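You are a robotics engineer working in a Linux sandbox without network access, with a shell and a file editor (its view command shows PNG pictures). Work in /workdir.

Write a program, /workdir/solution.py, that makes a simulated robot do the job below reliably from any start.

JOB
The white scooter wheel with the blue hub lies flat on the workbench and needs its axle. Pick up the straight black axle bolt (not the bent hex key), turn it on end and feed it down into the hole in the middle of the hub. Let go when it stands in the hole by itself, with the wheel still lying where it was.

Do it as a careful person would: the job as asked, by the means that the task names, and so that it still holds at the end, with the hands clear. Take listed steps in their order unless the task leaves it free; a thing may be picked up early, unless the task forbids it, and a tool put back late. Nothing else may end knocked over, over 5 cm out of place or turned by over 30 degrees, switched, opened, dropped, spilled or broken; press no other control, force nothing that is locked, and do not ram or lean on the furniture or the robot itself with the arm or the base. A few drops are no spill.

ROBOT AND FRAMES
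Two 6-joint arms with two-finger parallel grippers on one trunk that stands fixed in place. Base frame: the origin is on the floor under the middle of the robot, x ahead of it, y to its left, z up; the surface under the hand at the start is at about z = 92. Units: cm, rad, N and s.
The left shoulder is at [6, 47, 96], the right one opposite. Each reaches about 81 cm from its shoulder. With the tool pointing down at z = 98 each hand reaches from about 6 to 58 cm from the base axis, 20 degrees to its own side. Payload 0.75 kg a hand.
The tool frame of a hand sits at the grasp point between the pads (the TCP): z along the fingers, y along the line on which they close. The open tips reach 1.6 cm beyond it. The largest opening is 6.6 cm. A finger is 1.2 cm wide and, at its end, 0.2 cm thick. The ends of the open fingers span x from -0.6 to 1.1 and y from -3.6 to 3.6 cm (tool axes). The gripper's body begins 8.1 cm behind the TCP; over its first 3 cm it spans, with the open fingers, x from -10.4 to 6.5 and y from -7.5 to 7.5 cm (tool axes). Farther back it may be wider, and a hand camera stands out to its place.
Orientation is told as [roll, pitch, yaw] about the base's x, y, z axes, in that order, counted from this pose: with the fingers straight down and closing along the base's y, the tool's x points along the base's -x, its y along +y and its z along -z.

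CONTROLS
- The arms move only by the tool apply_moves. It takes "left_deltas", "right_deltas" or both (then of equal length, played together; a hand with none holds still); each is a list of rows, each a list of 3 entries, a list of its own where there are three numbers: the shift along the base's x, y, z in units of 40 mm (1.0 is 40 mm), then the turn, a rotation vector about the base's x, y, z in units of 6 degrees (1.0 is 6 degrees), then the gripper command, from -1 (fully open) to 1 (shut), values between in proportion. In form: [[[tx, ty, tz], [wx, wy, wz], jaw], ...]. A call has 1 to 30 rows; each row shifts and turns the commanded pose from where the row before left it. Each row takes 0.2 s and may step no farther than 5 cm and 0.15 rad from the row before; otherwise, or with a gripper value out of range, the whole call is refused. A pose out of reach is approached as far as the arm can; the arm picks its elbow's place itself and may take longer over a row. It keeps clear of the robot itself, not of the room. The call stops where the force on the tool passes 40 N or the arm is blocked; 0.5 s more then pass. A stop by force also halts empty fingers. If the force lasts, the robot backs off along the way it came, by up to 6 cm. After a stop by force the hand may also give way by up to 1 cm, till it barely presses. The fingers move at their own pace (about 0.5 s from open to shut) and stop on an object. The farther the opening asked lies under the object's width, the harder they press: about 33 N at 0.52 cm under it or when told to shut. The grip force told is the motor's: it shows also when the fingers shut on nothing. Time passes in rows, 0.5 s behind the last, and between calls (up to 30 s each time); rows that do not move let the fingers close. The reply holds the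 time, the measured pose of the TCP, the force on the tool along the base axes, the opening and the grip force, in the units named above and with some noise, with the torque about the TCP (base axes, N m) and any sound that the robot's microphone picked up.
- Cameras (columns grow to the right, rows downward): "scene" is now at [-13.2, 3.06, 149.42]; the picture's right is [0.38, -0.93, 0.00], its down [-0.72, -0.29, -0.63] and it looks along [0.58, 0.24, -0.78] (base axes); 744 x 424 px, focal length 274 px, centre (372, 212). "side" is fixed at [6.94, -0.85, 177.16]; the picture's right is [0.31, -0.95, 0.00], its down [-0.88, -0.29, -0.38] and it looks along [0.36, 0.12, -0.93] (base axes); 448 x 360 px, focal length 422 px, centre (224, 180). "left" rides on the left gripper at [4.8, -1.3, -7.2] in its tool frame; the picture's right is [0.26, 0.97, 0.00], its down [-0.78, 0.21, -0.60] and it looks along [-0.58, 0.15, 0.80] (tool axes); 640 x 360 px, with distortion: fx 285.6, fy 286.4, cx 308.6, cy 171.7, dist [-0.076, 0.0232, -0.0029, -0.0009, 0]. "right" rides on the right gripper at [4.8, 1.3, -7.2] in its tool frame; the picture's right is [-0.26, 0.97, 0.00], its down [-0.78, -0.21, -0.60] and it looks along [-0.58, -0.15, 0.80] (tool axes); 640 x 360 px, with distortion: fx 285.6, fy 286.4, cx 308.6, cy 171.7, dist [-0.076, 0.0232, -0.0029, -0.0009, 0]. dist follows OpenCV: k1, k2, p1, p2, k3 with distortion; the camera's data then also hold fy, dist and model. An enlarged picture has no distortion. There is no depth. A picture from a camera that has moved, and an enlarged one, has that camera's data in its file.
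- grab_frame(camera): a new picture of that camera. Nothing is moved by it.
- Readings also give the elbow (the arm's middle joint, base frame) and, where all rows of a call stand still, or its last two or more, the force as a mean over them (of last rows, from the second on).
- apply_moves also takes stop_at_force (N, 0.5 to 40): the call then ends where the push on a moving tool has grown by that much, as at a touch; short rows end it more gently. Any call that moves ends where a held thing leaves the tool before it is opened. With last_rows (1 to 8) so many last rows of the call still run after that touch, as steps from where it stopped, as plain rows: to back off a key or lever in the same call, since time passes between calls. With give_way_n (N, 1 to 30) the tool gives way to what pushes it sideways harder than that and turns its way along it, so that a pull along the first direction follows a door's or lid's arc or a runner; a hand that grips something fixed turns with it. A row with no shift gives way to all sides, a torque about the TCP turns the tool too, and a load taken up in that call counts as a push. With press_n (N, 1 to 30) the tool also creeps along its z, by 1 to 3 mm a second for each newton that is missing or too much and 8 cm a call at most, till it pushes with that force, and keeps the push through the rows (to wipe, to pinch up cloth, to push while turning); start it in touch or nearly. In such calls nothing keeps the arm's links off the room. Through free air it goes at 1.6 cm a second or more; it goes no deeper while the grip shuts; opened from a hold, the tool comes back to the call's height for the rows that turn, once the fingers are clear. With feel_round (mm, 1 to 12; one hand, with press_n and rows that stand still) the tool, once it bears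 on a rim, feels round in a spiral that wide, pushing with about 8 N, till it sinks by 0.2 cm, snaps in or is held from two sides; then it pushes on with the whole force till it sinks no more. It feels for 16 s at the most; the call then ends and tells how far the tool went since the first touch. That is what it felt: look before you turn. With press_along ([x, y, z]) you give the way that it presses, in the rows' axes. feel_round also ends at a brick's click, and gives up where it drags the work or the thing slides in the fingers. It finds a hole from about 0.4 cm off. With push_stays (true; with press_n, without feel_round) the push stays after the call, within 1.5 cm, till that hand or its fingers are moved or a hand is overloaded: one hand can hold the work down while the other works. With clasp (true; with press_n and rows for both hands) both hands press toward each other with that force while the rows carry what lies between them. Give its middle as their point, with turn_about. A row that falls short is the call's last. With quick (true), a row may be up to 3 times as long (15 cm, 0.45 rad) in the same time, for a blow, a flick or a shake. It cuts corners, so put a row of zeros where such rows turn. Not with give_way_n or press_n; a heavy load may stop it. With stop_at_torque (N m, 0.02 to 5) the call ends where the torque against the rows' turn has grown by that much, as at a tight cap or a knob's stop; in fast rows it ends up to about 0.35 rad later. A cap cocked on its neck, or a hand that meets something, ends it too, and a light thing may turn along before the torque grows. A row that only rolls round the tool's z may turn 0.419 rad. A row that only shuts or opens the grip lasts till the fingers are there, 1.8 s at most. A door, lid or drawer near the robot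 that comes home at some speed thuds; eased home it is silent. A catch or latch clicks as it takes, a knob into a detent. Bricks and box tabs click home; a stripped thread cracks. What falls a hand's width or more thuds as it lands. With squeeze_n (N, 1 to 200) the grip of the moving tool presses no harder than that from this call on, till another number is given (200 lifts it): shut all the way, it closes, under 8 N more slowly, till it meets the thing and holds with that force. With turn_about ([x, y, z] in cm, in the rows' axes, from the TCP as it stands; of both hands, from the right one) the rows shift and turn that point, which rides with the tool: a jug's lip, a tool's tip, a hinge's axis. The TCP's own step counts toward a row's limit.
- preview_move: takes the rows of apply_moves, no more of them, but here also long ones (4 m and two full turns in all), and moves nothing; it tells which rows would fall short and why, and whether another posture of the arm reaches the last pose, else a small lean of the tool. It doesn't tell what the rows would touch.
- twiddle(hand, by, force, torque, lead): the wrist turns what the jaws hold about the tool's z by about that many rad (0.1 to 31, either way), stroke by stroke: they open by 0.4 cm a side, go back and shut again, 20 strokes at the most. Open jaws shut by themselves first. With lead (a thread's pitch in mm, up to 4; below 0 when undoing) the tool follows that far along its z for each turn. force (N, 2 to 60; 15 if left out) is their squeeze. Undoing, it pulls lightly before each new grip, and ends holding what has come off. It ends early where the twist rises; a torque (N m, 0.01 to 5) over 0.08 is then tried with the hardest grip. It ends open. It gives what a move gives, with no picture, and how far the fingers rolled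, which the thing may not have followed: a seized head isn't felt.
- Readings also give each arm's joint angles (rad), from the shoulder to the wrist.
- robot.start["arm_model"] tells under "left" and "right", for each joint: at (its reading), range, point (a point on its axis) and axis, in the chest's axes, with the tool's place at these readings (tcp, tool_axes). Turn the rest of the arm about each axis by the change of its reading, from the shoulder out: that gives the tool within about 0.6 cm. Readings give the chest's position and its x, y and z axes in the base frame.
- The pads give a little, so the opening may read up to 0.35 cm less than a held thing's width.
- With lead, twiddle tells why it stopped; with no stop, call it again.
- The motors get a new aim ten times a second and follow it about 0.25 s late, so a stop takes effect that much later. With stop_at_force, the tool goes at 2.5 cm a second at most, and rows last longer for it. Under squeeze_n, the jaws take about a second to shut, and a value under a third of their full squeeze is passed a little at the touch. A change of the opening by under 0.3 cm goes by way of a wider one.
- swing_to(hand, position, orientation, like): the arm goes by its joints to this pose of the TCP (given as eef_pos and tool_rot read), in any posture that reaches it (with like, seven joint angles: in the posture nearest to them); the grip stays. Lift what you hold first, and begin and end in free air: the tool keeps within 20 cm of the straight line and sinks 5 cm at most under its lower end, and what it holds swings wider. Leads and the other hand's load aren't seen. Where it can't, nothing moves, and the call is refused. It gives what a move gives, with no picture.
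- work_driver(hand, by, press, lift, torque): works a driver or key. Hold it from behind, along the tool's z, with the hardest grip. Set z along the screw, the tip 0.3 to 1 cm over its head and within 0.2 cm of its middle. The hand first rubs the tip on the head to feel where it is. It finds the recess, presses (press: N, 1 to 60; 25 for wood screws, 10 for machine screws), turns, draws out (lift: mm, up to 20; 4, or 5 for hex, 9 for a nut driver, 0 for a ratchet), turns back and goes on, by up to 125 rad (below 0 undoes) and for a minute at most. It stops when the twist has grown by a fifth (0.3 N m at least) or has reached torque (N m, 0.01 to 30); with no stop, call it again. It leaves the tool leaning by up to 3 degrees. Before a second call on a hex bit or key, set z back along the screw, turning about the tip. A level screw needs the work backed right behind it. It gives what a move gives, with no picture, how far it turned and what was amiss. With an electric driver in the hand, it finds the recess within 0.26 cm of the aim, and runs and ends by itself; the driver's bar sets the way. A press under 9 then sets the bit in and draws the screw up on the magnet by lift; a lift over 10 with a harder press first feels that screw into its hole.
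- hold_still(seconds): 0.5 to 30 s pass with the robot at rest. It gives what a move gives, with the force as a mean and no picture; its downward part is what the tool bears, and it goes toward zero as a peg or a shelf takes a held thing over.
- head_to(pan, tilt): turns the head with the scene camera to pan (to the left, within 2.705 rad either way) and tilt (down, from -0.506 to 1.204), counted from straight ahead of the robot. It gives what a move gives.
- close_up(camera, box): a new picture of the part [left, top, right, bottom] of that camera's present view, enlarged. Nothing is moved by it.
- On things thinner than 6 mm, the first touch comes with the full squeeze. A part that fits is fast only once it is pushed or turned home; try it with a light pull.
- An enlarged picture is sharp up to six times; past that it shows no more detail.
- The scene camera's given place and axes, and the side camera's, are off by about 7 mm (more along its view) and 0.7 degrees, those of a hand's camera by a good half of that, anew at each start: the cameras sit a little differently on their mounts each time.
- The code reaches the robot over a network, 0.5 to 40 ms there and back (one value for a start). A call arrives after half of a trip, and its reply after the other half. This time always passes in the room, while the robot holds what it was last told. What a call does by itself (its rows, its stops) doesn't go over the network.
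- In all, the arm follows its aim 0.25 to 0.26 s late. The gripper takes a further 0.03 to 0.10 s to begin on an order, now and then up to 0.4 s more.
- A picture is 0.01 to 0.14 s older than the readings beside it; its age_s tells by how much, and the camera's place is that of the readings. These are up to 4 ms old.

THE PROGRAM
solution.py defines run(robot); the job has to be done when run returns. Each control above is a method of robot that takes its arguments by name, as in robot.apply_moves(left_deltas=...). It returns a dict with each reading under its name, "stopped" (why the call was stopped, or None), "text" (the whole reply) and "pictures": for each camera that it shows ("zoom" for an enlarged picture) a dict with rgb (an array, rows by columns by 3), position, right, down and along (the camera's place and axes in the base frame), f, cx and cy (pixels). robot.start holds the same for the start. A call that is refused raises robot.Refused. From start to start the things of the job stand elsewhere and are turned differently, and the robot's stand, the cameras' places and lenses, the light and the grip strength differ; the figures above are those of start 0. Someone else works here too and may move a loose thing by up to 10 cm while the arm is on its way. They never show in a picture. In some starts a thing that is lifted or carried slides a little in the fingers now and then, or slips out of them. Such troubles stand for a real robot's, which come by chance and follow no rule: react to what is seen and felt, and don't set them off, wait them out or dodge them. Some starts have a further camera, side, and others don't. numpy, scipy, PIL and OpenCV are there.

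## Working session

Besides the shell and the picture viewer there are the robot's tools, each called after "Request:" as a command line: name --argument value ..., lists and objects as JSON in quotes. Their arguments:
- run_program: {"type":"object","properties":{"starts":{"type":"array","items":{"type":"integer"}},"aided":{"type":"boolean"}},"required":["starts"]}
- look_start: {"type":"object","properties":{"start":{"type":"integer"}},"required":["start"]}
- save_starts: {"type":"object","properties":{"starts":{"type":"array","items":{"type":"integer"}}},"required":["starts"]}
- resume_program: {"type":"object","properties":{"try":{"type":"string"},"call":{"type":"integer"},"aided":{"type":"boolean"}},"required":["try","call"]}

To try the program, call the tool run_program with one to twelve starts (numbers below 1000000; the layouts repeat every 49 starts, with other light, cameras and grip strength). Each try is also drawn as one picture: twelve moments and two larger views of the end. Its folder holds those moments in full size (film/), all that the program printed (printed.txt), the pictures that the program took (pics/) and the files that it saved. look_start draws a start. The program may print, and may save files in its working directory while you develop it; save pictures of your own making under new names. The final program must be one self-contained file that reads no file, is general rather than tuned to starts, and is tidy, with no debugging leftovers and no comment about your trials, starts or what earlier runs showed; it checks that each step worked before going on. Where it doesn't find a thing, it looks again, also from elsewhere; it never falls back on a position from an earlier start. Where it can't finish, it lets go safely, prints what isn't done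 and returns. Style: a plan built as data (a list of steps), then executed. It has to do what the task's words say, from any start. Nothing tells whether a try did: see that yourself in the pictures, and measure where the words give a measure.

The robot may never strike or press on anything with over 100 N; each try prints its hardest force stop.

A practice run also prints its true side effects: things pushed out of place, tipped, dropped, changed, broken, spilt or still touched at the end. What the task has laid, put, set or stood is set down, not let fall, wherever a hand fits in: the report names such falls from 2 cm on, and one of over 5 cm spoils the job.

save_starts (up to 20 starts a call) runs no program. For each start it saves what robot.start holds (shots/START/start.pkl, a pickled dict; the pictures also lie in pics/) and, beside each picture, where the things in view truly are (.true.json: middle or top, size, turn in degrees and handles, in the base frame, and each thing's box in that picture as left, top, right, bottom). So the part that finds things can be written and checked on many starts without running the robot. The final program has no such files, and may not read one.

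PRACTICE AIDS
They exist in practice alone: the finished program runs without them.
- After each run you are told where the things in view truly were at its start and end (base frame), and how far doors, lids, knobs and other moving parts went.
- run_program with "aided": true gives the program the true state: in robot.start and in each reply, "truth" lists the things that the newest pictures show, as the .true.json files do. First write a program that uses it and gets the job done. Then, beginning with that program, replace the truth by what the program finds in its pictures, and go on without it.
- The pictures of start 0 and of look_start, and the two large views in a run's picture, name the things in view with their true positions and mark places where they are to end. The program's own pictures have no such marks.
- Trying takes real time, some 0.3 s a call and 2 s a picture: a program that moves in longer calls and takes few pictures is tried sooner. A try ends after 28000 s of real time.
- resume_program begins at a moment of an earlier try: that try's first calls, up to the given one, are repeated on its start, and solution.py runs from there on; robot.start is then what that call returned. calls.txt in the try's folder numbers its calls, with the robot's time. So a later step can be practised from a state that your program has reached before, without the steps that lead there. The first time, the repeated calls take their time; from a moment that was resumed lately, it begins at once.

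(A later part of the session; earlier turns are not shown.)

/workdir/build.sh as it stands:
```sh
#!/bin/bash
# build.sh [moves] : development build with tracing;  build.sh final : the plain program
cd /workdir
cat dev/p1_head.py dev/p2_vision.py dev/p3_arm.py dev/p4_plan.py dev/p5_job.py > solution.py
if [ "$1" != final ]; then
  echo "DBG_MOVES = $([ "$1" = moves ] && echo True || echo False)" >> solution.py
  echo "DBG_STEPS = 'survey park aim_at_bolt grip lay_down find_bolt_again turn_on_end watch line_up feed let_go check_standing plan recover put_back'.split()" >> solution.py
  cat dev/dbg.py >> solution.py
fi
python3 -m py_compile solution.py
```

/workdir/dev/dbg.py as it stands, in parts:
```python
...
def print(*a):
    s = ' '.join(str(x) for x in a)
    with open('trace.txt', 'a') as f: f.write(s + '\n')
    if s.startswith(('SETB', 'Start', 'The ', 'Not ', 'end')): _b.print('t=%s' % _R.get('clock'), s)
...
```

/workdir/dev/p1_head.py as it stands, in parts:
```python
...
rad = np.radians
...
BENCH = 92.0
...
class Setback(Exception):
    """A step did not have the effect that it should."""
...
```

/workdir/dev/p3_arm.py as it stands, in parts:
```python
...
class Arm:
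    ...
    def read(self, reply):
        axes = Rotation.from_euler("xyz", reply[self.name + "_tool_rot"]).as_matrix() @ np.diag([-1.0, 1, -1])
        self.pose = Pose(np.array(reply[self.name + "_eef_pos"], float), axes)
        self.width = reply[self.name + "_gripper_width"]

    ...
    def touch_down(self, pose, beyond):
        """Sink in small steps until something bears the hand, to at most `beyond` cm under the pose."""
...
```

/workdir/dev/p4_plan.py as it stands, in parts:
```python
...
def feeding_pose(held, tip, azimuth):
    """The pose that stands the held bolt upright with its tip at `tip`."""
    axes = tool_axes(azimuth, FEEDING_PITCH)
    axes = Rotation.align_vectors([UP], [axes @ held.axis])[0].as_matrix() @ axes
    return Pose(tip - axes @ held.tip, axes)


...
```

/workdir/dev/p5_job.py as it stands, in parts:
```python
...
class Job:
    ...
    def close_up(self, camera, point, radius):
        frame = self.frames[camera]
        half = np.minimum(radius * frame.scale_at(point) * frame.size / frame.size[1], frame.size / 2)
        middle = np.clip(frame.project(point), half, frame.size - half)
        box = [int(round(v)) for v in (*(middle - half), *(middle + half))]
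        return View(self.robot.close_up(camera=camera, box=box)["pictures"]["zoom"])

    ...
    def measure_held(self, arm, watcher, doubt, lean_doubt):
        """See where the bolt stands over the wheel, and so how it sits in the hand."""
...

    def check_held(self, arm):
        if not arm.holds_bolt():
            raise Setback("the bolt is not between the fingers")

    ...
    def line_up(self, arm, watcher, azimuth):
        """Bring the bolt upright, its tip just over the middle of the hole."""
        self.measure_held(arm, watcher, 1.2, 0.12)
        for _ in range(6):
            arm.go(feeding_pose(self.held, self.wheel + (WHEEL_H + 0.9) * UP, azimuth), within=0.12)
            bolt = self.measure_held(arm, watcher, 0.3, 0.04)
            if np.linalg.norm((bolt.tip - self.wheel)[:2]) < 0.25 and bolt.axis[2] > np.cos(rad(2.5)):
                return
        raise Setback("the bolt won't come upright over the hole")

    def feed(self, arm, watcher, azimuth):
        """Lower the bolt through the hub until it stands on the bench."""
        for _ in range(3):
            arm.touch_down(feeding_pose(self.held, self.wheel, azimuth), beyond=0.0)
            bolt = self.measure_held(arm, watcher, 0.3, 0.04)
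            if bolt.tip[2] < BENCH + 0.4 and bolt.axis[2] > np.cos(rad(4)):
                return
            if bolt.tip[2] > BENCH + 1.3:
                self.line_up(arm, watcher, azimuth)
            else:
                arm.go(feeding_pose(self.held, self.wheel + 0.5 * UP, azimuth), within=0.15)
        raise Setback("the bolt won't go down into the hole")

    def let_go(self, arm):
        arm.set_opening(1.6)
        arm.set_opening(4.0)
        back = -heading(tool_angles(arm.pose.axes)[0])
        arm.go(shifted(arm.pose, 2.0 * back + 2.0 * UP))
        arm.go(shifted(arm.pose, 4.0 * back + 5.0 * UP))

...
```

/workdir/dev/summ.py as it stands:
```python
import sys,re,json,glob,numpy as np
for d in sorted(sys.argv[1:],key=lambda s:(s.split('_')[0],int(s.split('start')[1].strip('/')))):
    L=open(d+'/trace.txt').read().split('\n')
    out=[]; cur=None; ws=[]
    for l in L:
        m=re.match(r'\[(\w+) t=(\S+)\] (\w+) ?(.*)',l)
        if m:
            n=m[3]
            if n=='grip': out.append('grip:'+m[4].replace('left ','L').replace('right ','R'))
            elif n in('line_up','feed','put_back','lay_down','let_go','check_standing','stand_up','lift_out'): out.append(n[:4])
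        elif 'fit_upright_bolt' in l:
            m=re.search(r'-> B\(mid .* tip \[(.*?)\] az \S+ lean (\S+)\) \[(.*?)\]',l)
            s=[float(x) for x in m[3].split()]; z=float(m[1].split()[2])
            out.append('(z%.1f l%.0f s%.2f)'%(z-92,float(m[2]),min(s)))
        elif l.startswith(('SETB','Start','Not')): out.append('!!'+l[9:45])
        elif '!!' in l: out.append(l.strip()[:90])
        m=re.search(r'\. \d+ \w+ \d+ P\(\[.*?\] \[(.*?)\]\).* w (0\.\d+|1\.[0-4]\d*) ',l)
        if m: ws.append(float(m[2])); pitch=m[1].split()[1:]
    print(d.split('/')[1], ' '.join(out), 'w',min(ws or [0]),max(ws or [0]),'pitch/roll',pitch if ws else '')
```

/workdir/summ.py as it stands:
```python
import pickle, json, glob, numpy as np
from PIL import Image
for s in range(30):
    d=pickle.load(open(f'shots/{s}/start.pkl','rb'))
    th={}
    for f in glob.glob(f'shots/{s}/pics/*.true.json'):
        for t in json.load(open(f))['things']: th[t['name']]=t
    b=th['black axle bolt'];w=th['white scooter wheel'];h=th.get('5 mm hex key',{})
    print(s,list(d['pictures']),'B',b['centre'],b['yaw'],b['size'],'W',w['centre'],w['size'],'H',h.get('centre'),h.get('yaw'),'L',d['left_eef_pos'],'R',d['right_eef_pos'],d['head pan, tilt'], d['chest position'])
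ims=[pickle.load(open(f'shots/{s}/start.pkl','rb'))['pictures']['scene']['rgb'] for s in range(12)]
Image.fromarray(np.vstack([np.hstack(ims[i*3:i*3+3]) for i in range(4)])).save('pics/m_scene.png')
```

```bash
cd /workdir; sed -n '/line_up/,$p' runs/010_start5/trace.txt | grep -v register | sed 's/fit_upright_bolt B([^)]*)/FIT/; s/ | true.*//; s/ w 0.6[0-9]//; s/right 1 //' | cut -c1-150 | sed -n '18,62p'
```

```text
      . 47 P([ 50.43   9.92 100.47] [71.2 21.  -0.2]) aim- [0.05 0.42 0.97] F [-13.7, -14.0, -1.7] ([49.9, 11.9, 97.2], -37.0, 89)
      . 48 P([ 50.29  10.08 100.67] [71.5 20.4  0.4]) aim- [-0.01  0.43  0.55] F [-5.9, -5.6, 1.4] ([49.7, 12.1, 97.4], -13.0, 90)
      . 49 P([ 50.33  10.01 100.49] [71.4 20.9  0. ]) aim- [0.06 0.44 0.5 ] F [-7.9, -7.4, 0.4] ([49.8, 12.0, 97.2], -38.0, 89)
      . 50 P([ 50.31  10.07 100.6 ] [71.6 20.6  0.4]) aim- [0.12 0.42 0.23] F [-2.4, -3.5, 3.5] ([49.7, 12.0, 97.4], -24.0, 90)
      . 51 P([ 50.35   9.99 100.36] [71.1 20.7  0.2]) aim- [-0.18  0.07  3.25] F [21.6, 18.9, -3.4] ([49.8, 11.9, 97.1], -27.0, 89)
    53 FIT -> B(mid [48.43 12.23 96.92] tip [48.46 12.29 93.52] az 61.3 lean 1.0) [0.58 0.56]
[53 t=57.3] line_up right left 1.25
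    55 FIT -> B(mid [48.4 12.2 97. ] tip [48.42 12.27 93.6 ] az 76.2 lean 1.1) [0.57 0.56]
      . 56 P([ 50.43  10.04 102.88] [71.8 21.1 -0.1]) aim- [0.33 0.21 0.49] F [-20.9, -17.4, -1.7] ([50.0, 11.9, 99.5], -51.0, 88)
      . 57 P([ 50.69  10.03 102.04] [71.3 22.  -0. ]) aim- [0.42 0.19 0.62] F [-19.0, -17.2, -0.9] ([50.3, 11.8, 98.6], -72.0, 88)
     go right P([ 50.64  10.03 102.09] [71.4 21.9  0.1]) miss [ 0.05  0.   -0.05] [-0.2 -0.1 -0.1] calls 2
    59 FIT -> B(mid [49.02 12.09 98.45] tip [49.03 12.03 95.05] az -79.0 lean 1.0) [0.65 0.63]
      . 60 P([ 50.64  10.14 101.7 ] [71.3 21.7  0.6]) aim- [-0.35 -0.05  3.12] F [21.4, 19.7, -1.9] ([50.2, 11.9, 98.3], -82.0, 88)
      . 61 P([ 50.17  10.02 102.38] [71.3 21.2  0.6]) aim- [-0.18 -0.05  2.96] F [22.2, 19.5, -2.6] ([49.7, 11.9, 99.0], -72.0, 89)
      . 62 P([ 50.11  10.1  102.49] [71.7 20.4  0.5]) aim- [0.37 0.22 0.79] F [9.3, 7.0, 2.2] ([49.6, 12.0, 99.1], -26.0, 89)
      . 63 P([ 50.23   9.94 102.39] [71.2 21.2  0.2]) aim- [0.37 0.34 0.57] F [-19.6, -16.9, -2.1] ([49.8, 11.8, 99.1], -61.0, 89)
      . 64 P([ 50.23  10.02 102.59] [71.6 21.   0.7]) aim- [0.47 0.39 0.26] F [-16.7, -14.4, 0.7] ([49.8, 11.9, 99.2], -71.0, 89)
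     go right P([ 50.35  10.05 102.25] [71.4 21.1  0.5]) miss [-0.12 -0.03  0.34] [0.2 0.2 0.2] calls 5
    66 FIT -> B(mid [48.49 12.16 99.08] tip [48.51 12.2  95.68] az 57.0 lean 0.7) [0.71 0.57]
      . 67 P([ 50.58  10.06 102.13] [71.1 21.8  0.8]) aim- [0.34 0.37 0.49] F [-12.9, -11.0, 0.7] ([50.2, 11.9, 98.7], -88.0, 88)
      . 68 P([ 50.6   10.07 102.24] [71.5 21.5  0.6]) aim- [0.02 0.07 2.23] F [15.4, 13.8, -0.3] ([50.1, 11.9, 98.8], -80.0, 88)
      . 69 P([ 50.62   9.98 101.87] [71.2 21.7  0.9]) aim- [-0.17  0.15  2.39] F [18.2, 16.2, -0.4] ([50.2, 11.8, 98.5], -92.0, 88)
      . 70 P([ 50.53  10.07 101.59] [71.1 21.8  0.9]) aim- [-0.26  0.15  2.46] F [19.2, 15.2, -0.6] ([50.1, 11.9, 98.2], -90.0, 88)
      . 71 P([ 50.4   10.1  101.26] [71.4 21.6  0.8]) aim- [-0.23  0.11  2.58] F [18.5, 17.2, -2.3] ([49.9, 12.0, 97.9], -85.0, 89)
      . 72 P([ 50.32  10.07 101.07] [71.4 21.8  1.1]) aim- [-0.11  0.1   2.56] F [18.4, 18.8, -2.2] ([49.8, 11.9, 97.7], -98.0, 88)
      . 73 P([ 50.24  10.05 100.61] [71.7 22.2  1.1]) aim- [0.24 0.27 0.23] F [5.9, 5.3, 4.9] ([49.7, 11.9, 97.3], -98.0, 88)
      . 74 P([ 50.33  10.02 100.43] [71.4 22.   0.8]) aim- [0.34 0.31 0.2 ] F [-7.8, -7.2, 2.8] ([49.8, 11.9, 97.1], -89.0, 88)
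      . 75 P([ 50.41  10.11 100.51] [71.2 21.2  0.9]) aim- [ 0.36  0.25 -0.1 ] F [3.2, 3.2, 3.9] ([49.8, 12.0, 97.2], -85.0, 89)
      . 76 P([ 50.46  10.1  100.25] [71.5 21.7  0.6]) aim- [0.32 0.34 0.52] F [-18.8, -16.0, 0.3] ([49.9, 12.0, 96.9], -79.0, 88)
      . 77 P([ 50.5   10.1  100.17] [71.4 21.6  1. ]) aim- [ 0.26  0.17 -0.16] F [5.3, 3.8, 5.1] ([49.9, 12.0, 96.9], -92.0, 89)
      . 78 P([50.46 10.04 99.77] [71.4 21.7  0.9]) aim- [0.23 0.19 0.04] F [1.7, 2.6, 2.8] ([49.9, 11.9, 96.5], -92.0, 89)
      . 79 P([50.45 10.05 99.77] [71.6 21.6  0.9]) aim- [ 0.21  0.2  -0.16] F [2.6, 3.6, 4.3] ([49.9, 12.0, 96.5], -89.0, 89)
      . 80 P([50.49  9.96 99.39] [71.3 21.9  0.9]) aim- [0.15 0.3  0.02] F [5.9, 4.0, 3.2] ([49.9, 11.9, 96.1], -90.0, 88)
      . 81 P([50.52  9.91 99.2 ] [71.  22.   0.9]) aim- [0.06 0.45 0.  ] F [2.3, 1.5, 4.5] ([49.9, 11.8, 95.9], -94.0, 88)
      . 82 P([50.53  9.97 99.21] [71.2 21.7  1. ]) aim- [-0.04  0.53 -0.22] F [2.2, 0.5, 6.1] ([49.9, 11.9, 96.0], -92.0, 89)
      . 83 P([50.41 10.06 98.79] [71.3 21.9  0.9]) aim- [-0.02  0.53 -0.01] F [-6.5, -5.5, 2.4] ([49.8, 12.0, 95.6], -95.0, 89)
    85 FIT -> B(mid [48.46 12.25 95.43] tip [48.39 12.24 92.03] az -165.6 lean 1.2) [0.5  0.41]
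[85 t=80.3] let_go right
      . 86 right 3 P([50.34 10.12 98.53] [71.4 22.   0.6]) aim- [0.05 0.47 0.25] w 1.56 F [0.2, -0.8, 2.3] 
      . 87 right 3 P([50.28 10.18 98.51] [71.4 22.   0.6]) aim- [0.11 0.41 0.27] w 3.93 F [1.7, 0.4, 2.2] 
      . 88 right 2 P([ 49.6    8.72 100.48] [72.  22.1  0.8]) aim- [ 0.05 -0.28  2.77] w 3.93 F [17.3, 18.2, -3.3] 
     go right P([ 49.64   8.28 100.51] [71.4 22.   0.6]) miss [-0.04  0.44 -0.03] [-0.   0.3  0.6] calls 1 w 3.93
      . 89 right 3 P([ 48.39   5.02 105.8 ] [71.8 21.6  0.7]) aim- [-0.16 -0.52  2.24] w 3.93 F [15.1, 15.5, -1.6] 
     go right P([ 48.32   4.93 105.48] [72.  22.1  0.8]) miss [0.07 0.09 0.32] [ 0.4 -0.3 -0.2] calls 1 w 3.93
[89 t=85.9] park right
```

```bash
cd /workdir; python3 - <<'EOF'
p=open('dev/p5_job.py').read()
old=p[p.index('    def feed('):p.index('    def let_go')]
new='''    def feed(self, arm, watcher, azimuth):
        """Lower the bolt through the hub until it stands on the bench."""
        for _ in range(4):
            arm.touch_down(feeding_pose(self.held, self.wheel, azimuth), beyond=0.0)
            bolt = self.measure_held(arm, watcher, 0.3, 0.04)
            if not self.is_lined_up(bolt, 0.45, rad(5)):
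                self.line_up(arm, watcher, azimuth)
            elif bolt.tip[2] < BENCH + 0.4:
                return
        raise Setback("the bolt won't go down into the hole")

'''
p=p.replace(old,new)
p=p.replace("if np.linalg.norm((bolt.tip - self.wheel)[:2]) < 0.25 and bolt.axis[2] > np.cos(rad(2.5)):","if self.is_lined_up(bolt, 0.25, rad(2.5)):")
p=p.replace("    def check_held(","""    def is_lined_up(self, bolt, offset, lean):
        return np.linalg.norm((bolt.tip - self.wheel)[:2]) < offset and bolt.axis[2] > np.cos(lean)

    def check_held(""")
open('dev/p5_job.py','w').write(p)
EOF
./build.sh moves
```

```text
(no output)
```

Request:
run_program --starts '[20,21,22,23,24,25,26,27,28,29,49,50]' --aided true

```text
start 20: the program ran to its end; ended at 78 s after 73 calls; force stops 0; side effects: none; picture: runs/011_start20/film.png
truly, at the start (base frame, cm): black axle bolt middle [40.4, -1.8, 92.6], turned 111.0 degrees; white scooter wheel middle [50.0, 7.0, 93.2], turned -90.0 degrees; 5 mm hex key middle [57.0, -3.0, 92.2], turned -80.0 degrees; red wheel bearing middle [56.5, 30.3, 92.3], turned -90.0 degrees; red wheel bearing middle [56.5, 33.9, 92.3], turned -90.0 degrees; sanding block middle [60.0, -18.0, 93.5], turned -5.0 degrees; red wheel bearing middle [56.5, 37.5, 92.3], turned -90.0 degrees; sponge middle [56.0, -32.0, 93.6]
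truly, at the end (base frame, cm): black axle bolt middle [50.0, 6.9, 95.4], turned -99.0 degrees; white scooter wheel middle [50.0, 7.0, 93.2], turned -90.0 degrees; red wheel bearing middle [56.5, 37.5, 92.3], turned -90.0 degrees; sponge middle [56.0, -32.0, 93.6]; red wheel bearing middle [56.5, 33.9, 92.3], turned -90.0 degrees; red wheel bearing middle [56.5, 30.3, 92.3], turned -90.0 degrees; heat gun switch middle [62.6, -55.2, 97.2], slid to -0.0 (shut 0.0, open 1.4)
truly, parts that move: heat gun switch slides from 0 (shut) to 14 (open) mm: -0 at the start, -0 to -0 on the way, -0 at the end; parts scale tare button slides from 0 (shut) to 2 (open) mm: -0 at the start, -0 to -0 on the way, -0 at the end; roller drum turns from 0 (shut) to 360 (open) degrees: -0.2 at the start, -0.2 to -0.2 on the way, -0.2 at the end
t=78.4 The bolt stands in the hub.
t=78.4 end 73 78.4 (([50.0, 6.9, 95.4], -99.0, 88), [50.0, 7.0, 93.2])

start 21: the program ran to its end; ended at 76 s after 64 calls; force stops 0; side effects: none; picture: runs/011_start21/film.png
truly, at the start (base frame, cm): black axle bolt middle [51.4, -10.7, 92.6], turned 79.0 degrees; white scooter wheel middle [50.0, 7.0, 93.2], turned -90.0 degrees; 5 mm hex key middle [57.0, -3.0, 92.2], turned -80.0 degrees; sanding block middle [60.0, -18.0, 93.5], turned -5.0 degrees; sponge middle [56.0, -32.0, 93.6]; red wheel bearing middle [56.5, 30.3, 92.3], turned -90.0 degrees; red wheel bearing middle [56.5, 33.9, 92.3], turned -90.0 degrees
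truly, at the end (base frame, cm): black axle bolt middle [50.0, 7.0, 95.4], turned -105.0 degrees; white scooter wheel middle [50.0, 7.0, 93.2], turned -90.0 degrees; red wheel bearing middle [56.5, 37.5, 92.3], turned -90.0 degrees; sponge middle [56.0, -32.0, 93.6]; red wheel bearing middle [56.5, 33.9, 92.3], turned -90.0 degrees; red wheel bearing middle [56.5, 30.3, 92.3], turned -90.0 degrees; heat gun switch middle [62.6, -55.2, 97.2], slid to -0.0 (shut 0.0, open 1.4)
truly, parts that move: parts scale tare button slides from 0 (shut) to 2 (open) mm: -0 at the start, -0 to -0 on the way, -0 at the end; roller drum turns from 0 (shut) to 360 (open) degrees: -0.2 at the start, -0.2 to -0.2 on the way, -0.2 at the end; heat gun switch slides from 0 (shut) to 14 (open) mm: -0 at the start, -0 to -0 on the way, -0 at the end
t=76.1 The bolt stands in the hub.
t=76.1 end 64 76.1 (([50.0, 7.0, 95.4], -105.0, 88), [50.0, 7.0, 93.2])

start 22: the program ran to its end; ended at 87 s after 74 calls; force stops 0; side effects: none; picture: runs/011_start22/film.png
truly, at the start (base frame, cm): black axle bolt middle [36.8, -7.0, 92.6], turned -53.0 degrees; white scooter wheel middle [50.0, 7.0, 93.2], turned -90.0 degrees; 5 mm hex key middle [57.0, -3.0, 92.2], turned -80.0 degrees; red wheel bearing middle [56.5, 30.3, 92.3], turned -90.0 degrees; sanding block middle [60.0, -18.0, 93.5], turned -5.0 degrees; red wheel bearing middle [56.5, 33.9, 92.3], turned -90.0 degrees; sponge middle [56.0, -32.0, 93.6]
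truly, at the end (base frame, cm): black axle bolt middle [50.0, 7.1, 95.4], turned -144.0 degrees; white scooter wheel middle [50.0, 7.0, 93.2], turned -90.0 degrees; sponge middle [56.0, -32.0, 93.6]; red wheel bearing middle [56.5, 37.5, 92.3], turned -90.0 degrees; red wheel bearing middle [56.5, 33.9, 92.3], turned -90.0 degrees; red wheel bearing middle [56.5, 30.3, 92.3], turned -90.0 degrees; heat gun switch middle [62.6, -55.2, 97.2], slid to -0.0 (shut 0.0, open 1.4)
truly, parts that move: parts scale tare button slides from 0 (shut) to 2 (open) mm: -0 at the start, -0 to -0 on the way, -0 at the end; heat gun switch slides from 0 (shut) to 14 (open) mm: -0 at the start, -0 to -0 on the way, -0 at the end; roller drum turns from 0 (shut) to 360 (open) degrees: -0.2 at the start, -0.2 to -0.2 on the way, -0.2 at the end
t=14.7 SETBACK: the bolt is not where it was.
t=87.4 The bolt stands in the hub.
t=87.4 end 74 87.4 (([50.0, 7.1, 95.4], -144.0, 88), [50.0, 7.0, 93.2])

start 23: the program ran to its end; ended at 161 s after 148 calls; force stops 0; side effects: none; picture: runs/011_start23/film.png
truly, at the start (base frame, cm): black axle bolt middle [35.5, 2.3, 92.6], turned -148.0 degrees; white scooter wheel middle [50.0, 22.0, 93.2], turned -90.0 degrees; heat gun switch middle [62.6, -40.2, 97.2], slid to -0.0 (shut 0.0, open 1.4); red wheel bearing middle [56.5, 45.3, 92.3], turned -90.0 degrees; 5 mm hex key middle [57.0, 12.0, 92.2], turned -80.0 degrees; red wheel bearing middle [56.5, 48.9, 92.3], turned -90.0 degrees; heat gun cord middle [64.6, -57.2, 93.0]; heat gun middle [63.8, -33.5, 95.1], turned -90.0 degrees; red wheel bearing middle [56.5, 52.5, 92.3], turned -90.0 degrees
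truly, at the end (base frame, cm): black axle bolt middle [50.1, 22.0, 95.4], turned 111.0 degrees; white scooter wheel middle [50.0, 22.0, 93.2], turned -90.0 degrees; red wheel bearing middle [56.5, 45.3, 92.3], turned -90.0 degrees; red wheel bearing middle [56.5, 48.9, 92.3], turned -90.0 degrees; red wheel bearing middle [56.5, 52.5, 92.3], turned -90.0 degrees; heat gun switch middle [62.6, -40.2, 97.2], slid to -0.0 (shut 0.0, open 1.4); parts scale tare button middle [55.4, 60.5, 93.9], slid to -0.0 (shut 0.0, open 0.2); sponge middle [56.0, -17.0, 93.6]
truly, parts that move: heat gun switch slides from 0 (shut) to 14 (open) mm: -0 at the start, -0 to -0 on the way, -0 at the end; parts scale tare button slides from 0 (shut) to 2 (open) mm: -0 at the start, -0 to -0 on the way, -0 at the end; roller drum turns from 0 (shut) to 360 (open) degrees: -0.2 at the start, -0.2 to -0.2 on the way, -0.2 at the end
t=26.4 SETBACK: the bolt is not between the fingers.
t=54.2 SETBACK: the bolt is not between the fingers.
t=161.3 The bolt stands in the hub.
t=161.3 end 148 161.3 (([50.1, 22.0, 95.4], 111.0, 88), [50.0, 22.0, 93.2])

start 24: the program ran to its end; ended at 95 s after 75 calls; force stops 0; side effects: none; picture: runs/011_start24/film.png
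truly, at the start (base frame, cm): black axle bolt middle [44.8, -3.5, 92.6], turned 6.0 degrees; white scooter wheel middle [55.0, 2.0, 93.2], turned -90.0 degrees; 5 mm hex key middle [62.0, -8.0, 92.2], turned -80.0 degrees; red wheel bearing middle [61.5, 25.3, 92.3], turned -90.0 degrees; red wheel bearing middle [61.5, 28.9, 92.3], turned -90.0 degrees; sanding block middle [65.0, -23.0, 93.5], turned -5.0 degrees
truly, at the end (base frame, cm): black axle bolt middle [54.9, 2.4, 95.4], turned 162.0 degrees; white scooter wheel middle [55.0, 2.0, 93.2], turned -90.0 degrees; parts scale tare button middle [60.4, 40.5, 93.9], slid to -0.0 (shut 0.0, open 0.2); sponge middle [61.0, -37.0, 93.6]; red wheel bearing middle [61.5, 32.5, 92.3], turned -90.0 degrees; ultrasonic bath power button middle [58.7, 60.5, 94.6], slid to -0.0 (shut 0.0, open 0.2); red wheel bearing middle [61.5, 28.9, 92.3], turned -90.0 degrees
truly, parts that move: ultrasonic bath power button slides from 0 (shut) to 2 (open) mm: -0 at the start, -0 to -0 on the way, -0 at the end; parts scale tare button slides from 0 (shut) to 2 (open) mm: -0 at the start, -0 to -0 on the way, -0 at the end; roller drum turns from 0 (shut) to 360 (open) degrees: -0.2 at the start, -0.2 to -0.2 on the way, -0.2 at the end
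t=17.4 SETBACK: the bolt is not where it was.
t=95.1 The bolt stands in the hub.
t=95.1 end 75 95.1 (([54.9, 2.4, 95.4], 162.0, 88), [55.0, 2.0, 93.2])

start 25: the program ran to its end; ended at 122 s after 111 calls; force stops 0; side effects: none; picture: runs/011_start25/film.png
truly, at the start (base frame, cm): black axle bolt middle [40.6, -3.4, 92.6], turned -107.0 degrees; white scooter wheel middle [50.0, 22.0, 93.2], turned -90.0 degrees; sponge middle [56.0, -17.0, 93.6]; 5 mm hex key middle [57.0, 12.0, 92.2], turned -80.0 degrees; sanding block middle [60.0, -3.0, 93.5], turned -5.0 degrees; red wheel bearing middle [56.5, 45.3, 92.3], turned -90.0 degrees; red wheel bearing middle [56.5, 48.9, 92.3], turned -90.0 degrees
truly, at the end (base frame, cm): black axle bolt middle [49.8, 21.9, 95.4], turned 144.0 degrees; white scooter wheel middle [50.0, 22.0, 93.2], turned -90.0 degrees; red wheel bearing middle [56.5, 45.3, 92.3], turned -90.0 degrees; red wheel bearing middle [56.5, 48.9, 92.3], turned -90.0 degrees; red wheel bearing middle [56.5, 52.5, 92.3], turned -90.0 degrees; heat gun switch middle [62.6, -40.2, 97.2], slid to -0.0 (shut 0.0, open 1.4); parts scale tare button middle [55.4, 60.5, 93.9], slid to -0.0 (shut 0.0, open 0.2); sponge middle [56.0, -17.0, 93.6]
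truly, parts that move: parts scale tare button slides from 0 (shut) to 2 (open) mm: -0 at the start, -0 to -0 on the way, -0 at the end; heat gun switch slides from 0 (shut) to 14 (open) mm: -0 at the start, -0 to -0 on the way, -0 at the end; roller drum turns from 0 (shut) to 360 (open) degrees: -0.2 at the start, -0.2 to -0.2 on the way, -0.2 at the end
t=121.5 The bolt stands in the hub.
t=121.5 end 111 121.5 (([49.8, 21.9, 95.4], 144.0, 88), [50.0, 22.0, 93.2])

start 26: the program ran to its end; ended at 157 s after 139 calls; force stops 0; side effects: none; picture: runs/011_start26/film.png
truly, at the start (base frame, cm): black axle bolt middle [46.4, -8.7, 92.6], turned -149.0 degrees; white scooter wheel middle [55.0, 2.0, 93.2], turned -90.0 degrees; 5 mm hex key middle [62.0, -8.0, 92.2], turned -80.0 degrees; red wheel bearing middle [61.5, 25.3, 92.3], turned -90.0 degrees; sanding block middle [65.0, -23.0, 93.5], turned -5.0 degrees; red wheel bearing middle [61.5, 28.9, 92.3], turned -90.0 degrees
truly, at the end (base frame, cm): black axle bolt middle [55.1, 2.1, 95.4], turned 73.0 degrees; white scooter wheel middle [55.0, 2.0, 93.2], turned -90.0 degrees; parts scale tare button middle [60.4, 40.5, 93.9], slid to -0.0 (shut 0.0, open 0.2); sponge middle [61.0, -37.0, 93.6]; red wheel bearing middle [61.5, 32.5, 92.3], turned -90.0 degrees; red wheel bearing middle [61.5, 28.9, 92.3], turned -90.0 degrees; ultrasonic bath power button middle [58.7, 60.5, 94.6], slid to -0.0 (shut 0.0, open 0.2)
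truly, parts that move: parts scale tare button slides from 0 (shut) to 2 (open) mm: -0 at the start, -0 to -0 on the way, -0 at the end; ultrasonic bath power button slides from 0 (shut) to 2 (open) mm: -0 at the start, -0 to -0 on the way, -0 at the end; roller drum turns from 0 (shut) to 360 (open) degrees: -0.2 at the start, -0.2 to -0.2 on the way, -0.2 at the end
t=49.8 SETBACK: the bolt is not where it was.
t=156.7 The bolt stands in the hub.
t=156.7 end 139 156.7 (([55.1, 2.1, 95.4], 73.0, 88), [55.0, 2.0, 93.2])

start 27: the program ran to its end; ended at 116 s after 103 calls; force stops 0; side effects: none; picture: runs/011_start27/film.png
truly, at the start (base frame, cm): black axle bolt middle [43.5, -8.6, 92.6], turned 15.0 degrees; white scooter wheel middle [55.0, 12.0, 93.2], turned -90.0 degrees; 5 mm hex key middle [62.0, 2.0, 92.2], turned -80.0 degrees; sanding block middle [65.0, -13.0, 93.5], turned -5.0 degrees; sponge middle [61.0, -27.0, 93.6]
truly, at the end (base frame, cm): black axle bolt middle [55.2, 11.9, 95.4], turned 75.0 degrees; white scooter wheel middle [55.0, 12.0, 93.2], turned -90.0 degrees; parts scale tare button middle [60.4, 50.5, 93.9], slid to -0.0 (shut 0.0, open 0.2); red wheel bearing middle [61.5, 38.9, 92.3], turned -90.0 degrees; red wheel bearing middle [61.5, 42.5, 92.3], turned -90.0 degrees; red wheel bearing middle [61.5, 35.3, 92.3], turned -90.0 degrees; sponge middle [61.0, -27.0, 93.6]
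truly, parts that move: parts scale tare button slides from 0 (shut) to 2 (open) mm: -0 at the start, -0 to -0 on the way, -0 at the end; roller drum turns from 0 (shut) to 360 (open) degrees: -0.2 at the start, -0.2 to -0.2 on the way, -0.2 at the end
t=116.0 The bolt stands in the hub.
t=116.0 end 103 116.0 (([55.2, 11.9, 95.4], 75.0, 88), [55.0, 12.0, 93.2])

start 28: the program ran to its end; ended at 110 s after 110 calls; force stops 0; side effects: none; picture: runs/011_start28/film.png
truly, at the start (base frame, cm): black axle bolt middle [47.2, -21.7, 92.6], turned 159.0 degrees; white scooter wheel middle [50.0, -3.0, 93.2], turned -90.0 degrees; ultrasonic bath power button middle [53.7, 55.5, 94.6], slid to -0.0 (shut 0.0, open 0.2); ultrasonic bath timer knob middle [53.1, 61.6, 95.2], turned to 0.0 degrees (shut 0.0, open 270.0); 5 mm hex key middle [57.0, -13.0, 92.2], turned -80.0 degrees; parts scale tare button middle [55.4, 35.5, 93.9], slid to -0.0 (shut 0.0, open 0.2); sanding block middle [60.0, -28.0, 93.5], turned -5.0 degrees; bath lid middle [62.7, 65.0, 111.6], turned -90.0 degrees; sponge middle [56.0, -42.0, 93.6]; ultrasonic bath middle [62.7, 65.0, 101.0], turned -90.0 degrees; red wheel bearing middle [56.5, 27.5, 92.3], turned -90.0 degrees; parts scale middle [64.0, 41.0, 92.9], turned -90.0 degrees; red wheel bearing middle [56.5, 23.9, 92.3], turned -90.0 degrees; red wheel bearing middle [56.5, 20.3, 92.3], turned -90.0 degrees
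truly, at the end (base frame, cm): black axle bolt middle [50.2, -3.0, 95.4], turned -38.0 degrees; white scooter wheel middle [50.0, -3.0, 93.2], turned -90.0 degrees; parts scale tare button middle [55.4, 35.5, 93.9], slid to -0.0 (shut 0.0, open 0.2); sponge middle [56.0, -42.0, 93.6]; ultrasonic bath timer knob middle [53.1, 61.6, 95.2], turned to 0.0 degrees (shut 0.0, open 270.0); red wheel bearing middle [56.5, 27.5, 92.3], turned -90.0 degrees; red wheel bearing middle [56.5, 23.9, 92.3], turned -90.0 degrees; sanding block middle [60.0, -28.0, 93.5], turned -5.0 degrees; red wheel bearing middle [56.5, 20.3, 92.3], turned -90.0 degrees; bath lid middle [62.7, 65.0, 111.6], turned -90.0 degrees
truly, parts that move: ultrasonic bath power button slides from 0 (shut) to 2 (open) mm: -0 at the start, -0 to -0 on the way, -0 at the end; ultrasonic bath timer knob turns from 0 (shut) to 270 (open) degrees: 0 at the start, 0 to 0 on the way, 0 at the end; parts scale tare button slides from 0 (shut) to 2 (open) mm: -0 at the start, -0 to -0 on the way, -0 at the end; roller drum turns from 0 (shut) to 360 (open) degrees: -0.2 at the start, -0.2 to -0.2 on the way, -0.2 at the end
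t=109.8 The bolt stands in the hub.
t=109.8 end 110 109.8 (([50.2, -3.0, 95.4], -38.0, 88), [50.0, -3.0, 93.2])

start 29: the program ran to its end; ended at 141 s after 131 calls; force stops 0; side effects: none; picture: runs/011_start29/film.png
truly, at the start (base frame, cm): black axle bolt middle [39.1, 6.5, 92.6], turned 115.0 degrees; white scooter wheel middle [50.0, 22.0, 93.2], turned -90.0 degrees; 5 mm hex key middle [57.0, 12.0, 92.2], turned -80.0 degrees; red wheel bearing middle [56.5, 45.3, 92.3], turned -90.0 degrees; heat gun switch middle [62.6, -40.2, 97.2], slid to -0.0 (shut 0.0, open 1.4); red wheel bearing middle [56.5, 48.9, 92.3], turned -90.0 degrees; red wheel bearing middle [56.5, 52.5, 92.3], turned -90.0 degrees; heat gun cord middle [64.6, -57.2, 93.0]; heat gun middle [63.8, -33.5, 95.1], turned -90.0 degrees
truly, at the end (base frame, cm): black axle bolt middle [50.0, 22.0, 95.4], turned 53.0 degrees; white scooter wheel middle [50.0, 22.0, 93.2], turned -90.0 degrees; red wheel bearing middle [56.5, 45.3, 92.3], turned -90.0 degrees; red wheel bearing middle [56.5, 48.9, 92.3], turned -90.0 degrees; red wheel bearing middle [56.5, 52.5, 92.3], turned -90.0 degrees; heat gun switch middle [62.6, -40.2, 97.2], slid to -0.0 (shut 0.0, open 1.4); parts scale tare button middle [55.4, 60.5, 93.9], slid to -0.0 (shut 0.0, open 0.2); sponge middle [56.0, -17.0, 93.6]
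truly, parts that move: heat gun switch slides from 0 (shut) to 14 (open) mm: -0 at the start, -0 to -0 on the way, -0 at the end; roller drum turns from 0 (shut) to 360 (open) degrees: -0.2 at the start, -0.2 to -0.2 on the way, -0.2 at the end; parts scale tare button slides from 0 (shut) to 2 (open) mm: -0 at the start, -0 to -0 on the way, -0 at the end
t=25.5 SETBACK: the bolt is not between the fingers.
t=141.0 The bolt stands in the hub.
t=141.0 end 131 141.0 (([50.0, 22.0, 95.4], 53.0, 88), [50.0, 22.0, 93.2])

start 49: the program ran to its end; ended at 131 s after 112 calls; force stops 0; side effects: none; picture: runs/011_start49/film.png
truly, at the start (base frame, cm): black axle bolt middle [34.3, 3.4, 92.6], turned -160.0 degrees; white scooter wheel middle [50.0, 7.0, 93.2], turned -90.0 degrees; 5 mm hex key middle [57.0, -3.0, 92.2], turned -80.0 degrees; sanding block middle [60.0, -18.0, 93.5], turned -5.0 degrees; red wheel bearing middle [56.5, 30.3, 92.3], turned -90.0 degrees; sponge middle [56.0, -32.0, 93.6]; red wheel bearing middle [56.5, 33.9, 92.3], turned -90.0 degrees; red wheel bearing middle [56.5, 37.5, 92.3], turned -90.0 degrees
truly, at the end (base frame, cm): black axle bolt middle [50.0, 6.9, 95.4], turned 130.0 degrees; white scooter wheel middle [50.0, 7.0, 93.2], turned -90.0 degrees; parts scale tare button middle [55.4, 45.5, 93.9], slid to -0.0 (shut 0.0, open 0.2); sponge middle [56.0, -32.0, 93.6]; red wheel bearing middle [56.5, 37.5, 92.3], turned -90.0 degrees; red wheel bearing middle [56.5, 33.9, 92.3], turned -90.0 degrees; red wheel bearing middle [56.5, 30.3, 92.3], turned -90.0 degrees; ultrasonic bath power button middle [53.7, 65.5, 94.6], slid to -0.0 (shut 0.0, open 0.2); heat gun switch middle [62.6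, -55.2, 97.2], slid to -0.0 (shut 0.0, open 1.4)
truly, parts that move: heat gun switch slides from 0 (shut) to 14 (open) mm: -0 at the start, -0 to -0 on the way, -0 at the end; parts scale tare button slides from 0 (shut) to 2 (open) mm: -0 at the start, -0 to -0 on the way, -0 at the end; roller drum turns from 0 (shut) to 360 (open) degrees: -0.2 at the start, -0.2 to -0.2 on the way, -0.2 at the end; ultrasonic bath power button slides from 0 (shut) to 2 (open) mm: -0 at the start, -0 to -0 on the way, -0 at the end
t=14.6 SETBACK: the left arm has no way to its next pose.
t=131.1 The bolt stands in the hub.
t=131.1 end 112 131.1 (([50.0, 6.9, 95.4], 130.0, 88), [50.0, 7.0, 93.2])

start 50: the program ran to its end; ended at 63 s after 62 calls; force stops 0; side effects: none; picture: runs/011_start50/film.png
truly, at the start (base frame, cm): black axle bolt middle [39.0, 13.2, 92.6], turned -180.0 degrees; white scooter wheel middle [50.0, 17.0, 93.2], turned -90.0 degrees; red wheel bearing middle [56.5, 40.3, 92.3], turned -90.0 degrees; red wheel bearing middle [56.5, 43.9, 92.3], turned -90.0 degrees; heat gun switch middle [62.6, -45.2, 97.2], slid to -0.0 (shut 0.0, open 1.4); red wheel bearing middle [56.5, 47.5, 92.3], turned -90.0 degrees; 5 mm hex key middle [57.0, 7.0, 92.2], turned -80.0 degrees; parts scale tare button middle [55.4, 55.5, 93.9], slid to -0.0 (shut 0.0, open 0.2); sponge middle [56.0, -22.0, 93.6]; heat gun middle [63.8, -38.5, 95.1], turned -90.0 degrees; heat gun cord middle [64.6, -62.2, 93.0]
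truly, at the end (base frame, cm): black axle bolt middle [49.9, 17.1, 95.4], turned 106.0 degrees; white scooter wheel middle [50.0, 17.0, 93.2], turned -90.0 degrees; red wheel bearing middle [56.5, 40.3, 92.3], turned -90.0 degrees; red wheel bearing middle [56.5, 43.9, 92.3], turned -90.0 degrees; red wheel bearing middle [56.5, 47.5, 92.3], turned -90.0 degrees; parts scale tare button middle [55.4, 55.5, 93.9], slid to -0.0 (shut 0.0, open 0.2); sponge middle [56.0, -22.0, 93.6]; heat gun switch middle [62.6, -45.2, 97.2], slid to -0.0 (shut 0.0, open 1.4)
truly, parts that move: heat gun switch slides from 0 (shut) to 14 (open) mm: -0 at the start, -0 to -0 on the way, -0 at the end; parts scale tare button slides from 0 (shut) to 2 (open) mm: -0 at the start, -0 to -0 on the way, -0 at the end; roller drum turns from 0 (shut) to 360 (open) degrees: -0.2 at the start, -0.2 to -0.2 on the way, -0.2 at the end
t=62.5 The bolt stands in the hub.
t=62.5 end 62 62.5 (([49.9, 17.1, 95.4], 106.0, 88), [50.0, 17.0, 93.2])
```

```bash
cd /workdir; python3 dev/summ.py runs/011_*
```

```text
011_start20 grip:RG(0,116,0) line (z5.0 l10 s0.69) (z3.5 l3 s0.69) (z3.3 l1 s0.72) feed (z-0.1 l1 s0.53) let_ chec (z-0.1 l0 s0.69) w 0.55 0.7 pitch/roll ['34.8', '-1.8']
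011_start21 grip:RG(0,116,0) line (z6.2 l3 s0.67) (z3.6 l1 s0.65) (z3.2 l1 s0.66) feed (z-0.1 l2 s0.45) let_ chec (z-0.1 l1 s0.70) w 0.55 0.55 pitch/roll ['30.2', '-1.']
011_start22 !!the bolt is not where it was. grip:RG(0,116,0) line (z5.9 l2 s0.67) (z3.5 l1 s0.62) feed (z2.9 l3 s0.59) (z-0.2 l3 s0.43) let_ chec (z-0.1 l0 s0.67) w 0.66 0.66 pitch/roll ['24.3', '1.3']
011_start23 grip:LG(0,116,0) !!the bolt is not between the fingers. grip:LG(0,116,0) !!the bolt is not between the fingers. grip:RG(0,65,0) lay_ grip:LG(0,116,0) line (z6.2 l4 s0.60) (z3.6 l3 s0.62) (z3.3 l0 s0.60) feed (z-0.1 l1 s0.45) let_ chec (z-0.1 l0 s0.68) w 0.0 0.68 pitch/roll ['31.3', '-2.7']
011_start24 !!the bolt is not where it was. grip:LG(0,116,0) line (z4.6 l1 s0.67) (z3.3 l0 s0.67) feed (z-0.1 l4 s0.52) let_ chec (z-0.1 l0 s0.70) w 0.58 0.67 pitch/roll ['28.3', '-1.4']
011_start25 grip:RG(0,77,0) lay_ grip:LG(0,116,0) line (z5.9 l5 s0.54) (z3.3 l2 s0.57) feed (z0.2 l1 s0.41) let_ chec (z-0.0 l0 s0.67) w 0.58 0.67 pitch/roll ['28.5', '-7.3']
011_start26 grip:RG(0,77,0) lay_ !!the bolt is not where it was. grip:RG(0,65,0) lay_ grip:LG(0,116,0) line (z5.5 l2 s0.61) (z3.5 l1 s0.52) feed (z-0.2 l3 s0.47) let_ chec (z-0.1 l0 s0.70) w 0.56 0.66 pitch/roll ['24.7', '-3.']
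011_start27 grip:RG(180,77,0) lay_ grip:LG(0,116,0) line (z6.4 l1 s0.59) (z3.1 l1 s0.56) feed (z0.2 l5 s0.35) let_ chec (z-0.0 l0 s0.67) w 0.59 0.66 pitch/roll ['27.8', '1.1']
011_start28 grip:RG(0,90,0) lay_ grip:RG(0,116,0) line (z5.8 l6 s0.63) (z3.3 l0 s0.66) (z3.2 l0 s0.66) feed (z-0.0 l1 s0.46) let_ chec (z-0.1 l0 s0.66) w 0.56 0.65 pitch/roll ['30.6', '-3.7']
011_start29 grip:LG(0,90,0) !!the bolt is not between the fingers. grip:LG(0,90,0) lay_ grip:LG(0,116,0) line (z4.8 l3 s0.64) (z3.3 l0 s0.64) (z3.3 l2 s0.61) feed (z-0.2 l1 s0.45) let_ chec (z-0.0 l1 s0.69) w 0.03 0.64 pitch/roll ['32.3', '0.4']
011_start49 !!the left arm has no way to its next  grip:RG(0,90,0) lay_ grip:LG(0,116,0) line (z6.0 l1 s0.64) (z3.6 l1 s0.62) feed (z-0.2 l3 s0.43) let_ chec (z-0.0 l0 s0.68) w 0.66 0.67 pitch/roll ['26.5', '-0.3']
011_start50 grip:LG(0,116,0) line (z5.9 l8 s0.56) (z3.0 l1 s0.52) feed (z-0.1 l2 s0.39) let_ chec (z-0.0 l0 s0.68) w 0.6 0.6 pitch/roll ['21.5', '-7.3']
```

```bash
cd /workdir; for s in 23 29; do echo == $s; grep -B4 SETBACK runs/011_start$s/trace.txt | grep -v "go " | sed 's/aim- \[[^]]*\]//' | cut -c1-150; done; for s in 22 24 26 49; do echo == $s; grep -E "fit_lying|SETB" runs/011_start$s/trace.txt | sed 's/tip \[[^]]*\]//; s/lean 88.0//; s/fit_lying_bolt  -> //' | grep -B2 -A1 SETB | cut -c1-130; done;  grep -B3 SETB runs/011_start49/trace.txt | cut -c1-150
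```

```text
== 23
      . 24 left 1 P([37.14  3.12 93.29] [ 34.3 116.2   0. ])  w 2.76 F [-11.6, 11.1, -0.3] 
      . 25 left 3 P([37.11  3.14 93.28] [ 34.1 116.1   0. ])  w 0.6 F [-11.9, 11.7, 0.4] ([35.5, 2.4, 92.6], -147.0, 3)
      . 26 left 3 P([37.16  3.18 99.14] [ 33.7 115.6  -0.3])  w 0.02 F [-21.9, 22.1, -8.6] ([35.6, 2.7, 92.5], -148.0, 30)
SETBACK: the bolt is not between the fingers.
--
      . 50 left 1 P([37.11  3.48 93.3 ] [ 35.4 116.3  -0.4])  w 2.77 F [10.3, -9.9, 0.2] 
      . 51 left 3 P([37.1   3.55 93.28] [ 35.5 116.1  -0.4])  w 0.68 F [19.6, -19.0, 4.0] ([35.6, 2.8, 92.5], -147.0, 29)
      . 52 left 3 P([37.19  3.58 98.61] [ 35.2 115.8  -0.3])  w 0.0 F [-20.8, 19.7, -7.4] ([37.3, 2.4, 93.5], -165.0, 63)
SETBACK: the bolt is not between the fingers.
== 29
      . 21 left 1 P([43.25 13.63 93.82] [-60.4  89.6   0. ])  w 2.82 F [-14.0, 10.7, -0.6] 
      . 22 left 3 P([43.19 13.63 93.78] [-60.3  89.8  -0.1])  w 0.64 F [-0.7, -1.7, 8.0] ([43.1, 14.6, 92.5], 120.0, 30)
      . 23 left 3 P([43.36 13.76 98.61] [-60.1  90.3  -0.1])  w 0.03 F [-1.2, -1.2, -8.8] ([43.4, 15.1, 92.7], 110.0, 78)
SETBACK: the bolt is not between the fingers.
== 22
    6 B(mid [37.27 -6.67 92.55]  az -51.7 ) 0.59 | true (([36.8, -7.0, 92.6], -53.0, 1), [50.0, 7.0, 93.2])
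    9 B(mid [ 39.11 -15.74  92.88]  az 117.6 ) 0.41 | true (([38.2, -14.0, 92.5], -48.0, 30), [50.0, 7.0, 93.2])
SETBACK: the bolt is not where it was.
    14 B(mid [ 38.86 -13.64  92.55]  az -46.8 ) 0.58 | true (([38.2, -14.0, 92.5], -48.0, 30), [50.0, 7.0, 93.2])
== 24
    6 B(mid [45.94 -4.05 92.55]  az 6.1 ) 0.77 | true (([44.8, -3.5, 92.6], 6.0, 1), [55.0, 2.0, 93.2])
    10 B(mid [40.21  0.12 92.69]  az -180.0 ) 0.57 | true (([40.4, 0.9, 92.5], 2.0, 30), [55.0, 2.0, 93.2])
SETBACK: the bolt is not where it was.
    16 B(mid [41.31  0.42 92.55]  az 1.7 ) 0.71 | true (([40.4, 0.9, 92.5], 2.0, 30), [55.0, 2.0, 93.2])
== 26
    40 B(mid [35.3   0.45 92.55]  az -117.3 ) 0.85 | true (([36.0, -0.2, 92.5], -118.0, 30), [55.0, 2.0, 93.2])
    43 B(mid [40.62  0.08 93.16]  az -130.3 ) 0.23 | true (([43.8, -1.5, 92.5], -115.0, 30), [55.0, 2.0, 93.2])
SETBACK: the bolt is not where it was.
    48 B(mid [42.97 -0.9  92.55]  az -114.8 ) 0.65 | true (([43.8, -1.5, 92.5], -115.0, 30), [55.0, 2.0, 93.2])
== 49
    6 B(mid [32.81  3.32 92.55]  az -160.3 ) 0.84 | true (([34.3, 3.4, 92.6], -160.0, 1), [50.0, 7.0, 93.2])
    9 B(mid [31.44 -1.53 91.79]  az -176.3 ) 0.52 | true (([31.1, -0.9, 92.5], -176.0, 30), [50.0, 7.0, 93.2])
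SETBACK: the left arm has no way to its next pose.
    14 B(mid [29.68 -0.91 92.55]  az -177.4 ) 0.57 | true (([31.1, -0.9, 92.5], -176.0, 30), [50.0, 7.0, 93.2])
      . 8 left 1 P([33.13  3.33 97.89] [ 19.8 116.   -0.1]) aim- [ 0.21 -0.35  0.16] w 6.58 F [-19.9, 21.1, -7.4] 
     go left P([33.18  3.45 98.01] [ 19.7 116.    0. ]) miss [-0.05 -0.12 -0.12] [-0.1 -0.   0. ] calls 2 w 6.58
    9 fit_lying_bolt  -> B(mid [31.44 -1.53 91.79] tip [28.04 -1.75 91.67] az -176.3 lean 88.0) 0.52 | true (([31.1, -0.9, 92.5], -176.0, 30), [50.0, 
SETBACK: the left arm has no way to its next pose.
```

```bash
cd /workdir; cp solution.py /tmp/sol_dev.py; sed -n 22,30p runs/011_start23/calls.txt | cut -c1-200; cat > solution.py <<'EOF'
import numpy as np
def tb(r):
    for t in r.get('truth') or []:
        if t['name']=='black axle bolt': return t['centre'],t['yaw'],t['tilt']
def run(robot):
    robot.grab_frame(camera='left')
    for i in range(14):
        r=robot.apply_moves(left_deltas=[[[0,0,0.1],[0,0,0],1.0]])
        if i in (4,7): robot.close_up(camera='left',box=[200,120,440,300])
        print(r['left_eef_pos'],r['left_gripper_width'],r['left_finger_force'],tb(r))
EOF
```

```text
22 22.4 s apply_moves
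23 23.1 s apply_moves
24 23.8 s apply_moves
25 25.1 s apply_moves
26 26.4 s apply_moves
27 30.4 s apply_moves
28 31.4 s head_to
29 31.4 s grab_frame
30 31.5 s close_up
```

Request:
resume_program --try "runs/011_start23" --call 25 --aided true

```text
start 23: the program ran to its end; ended at 36 s after 17 calls; force stops 0; side effects: none; picture: runs/012_start23/film.png
truly, at the start (base frame, cm): black axle bolt middle [35.5, 2.3, 92.6], turned -148.0 degrees; white scooter wheel middle [50.0, 22.0, 93.2], turned -90.0 degrees; heat gun switch middle [62.6, -40.2, 97.2], slid to -0.0 (shut 0.0, open 1.4); red wheel bearing middle [56.5, 45.3, 92.3], turned -90.0 degrees; 5 mm hex key middle [57.0, 12.0, 92.2], turned -80.0 degrees; red wheel bearing middle [56.5, 48.9, 92.3], turned -90.0 degrees; heat gun cord middle [64.6, -57.2, 93.0]; heat gun middle [63.8, -33.5, 95.1], turned -90.0 degrees; red wheel bearing middle [56.5, 52.5, 92.3], turned -90.0 degrees
truly, at the end (base frame, cm): black axle bolt middle [36.0, 3.2, 92.4], turned -164.0 degrees; white scooter wheel middle [50.0, 22.0, 93.2], turned -90.0 degrees; 5 mm hex key middle [57.0, 12.0, 92.2], turned -80.0 degrees; sanding block middle [60.0, -3.0, 93.5], turned -5.0 degrees; sponge middle [56.0, -17.0, 93.6]; heat gun switch middle [62.6, -40.2, 97.2], slid to -0.0 (shut 0.0, open 1.4); round steel file middle [77.0, 8.5, 92.4], turned -18.0 degrees; rubber tape roller middle [76.7, 24.7, 93.5], turned -90.0 degrees; smooth steel rod middle [78.0, 15.5, 92.4], turned -10.0 degrees
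truly, parts that move: heat gun switch slides from 0 (shut) to 14 (open) mm: -0 at the start, -0 to -0 on the way, -0 at the end; parts scale tare button slides from 0 (shut) to 2 (open) mm: -0 at the start, -0 to -0 on the way, -0 at the end
[37.13, 3.19, 93.39] 0.57 32.7 ([35.5, 2.4, 92.8], -148.0, 3)
[37.08, 3.23, 93.46] 0.57 33.1 ([35.4, 2.5, 92.8], -148.0, 3)
[37.05, 3.21, 93.81] 0.56 32.6 ([35.5, 2.5, 92.7], -147.0, 2)
[37.1, 3.15, 94.42] 0.56 32.8 ([35.5, 2.4, 93.2], -148.0, 2)
[37.14, 3.16, 94.82] 0.56 32.8 ([35.5, 2.4, 93.7], -148.0, 2)
[37.14, 3.14, 95.21] 0.56 33.6 ([35.5, 2.4, 94.0], -148.0, 2)
[37.12, 3.16, 95.5] 0.56 32.9 ([35.5, 2.4, 94.3], -148.0, 2)
[37.12, 3.16, 95.87] 0.56 33.0 ([35.5, 2.4, 94.7], -148.0, 2)
[37.13, 3.19, 96.2] 0.56 33.0 ([35.5, 2.5, 95.0], -148.0, 2)
[37.15, 3.17, 96.74] 0.56 33.5 ([35.6, 2.5, 95.6], -148.0, 2)
[37.16, 3.18, 97.17] 0.71 0.1 ([36.2, 3.0, 94.3], -149.0, 46)
[37.18, 3.18, 97.69] 0.0 26.0 ([36.0, 3.2, 92.4], -164.0, 150)
[37.18, 3.22, 98.1] 0.0 25.4 ([36.0, 3.2, 92.4], -164.0, 150)
[37.19, 3.22, 98.43] 0.0 25.5 ([36.0, 3.2, 92.4], -164.0, 150)
```

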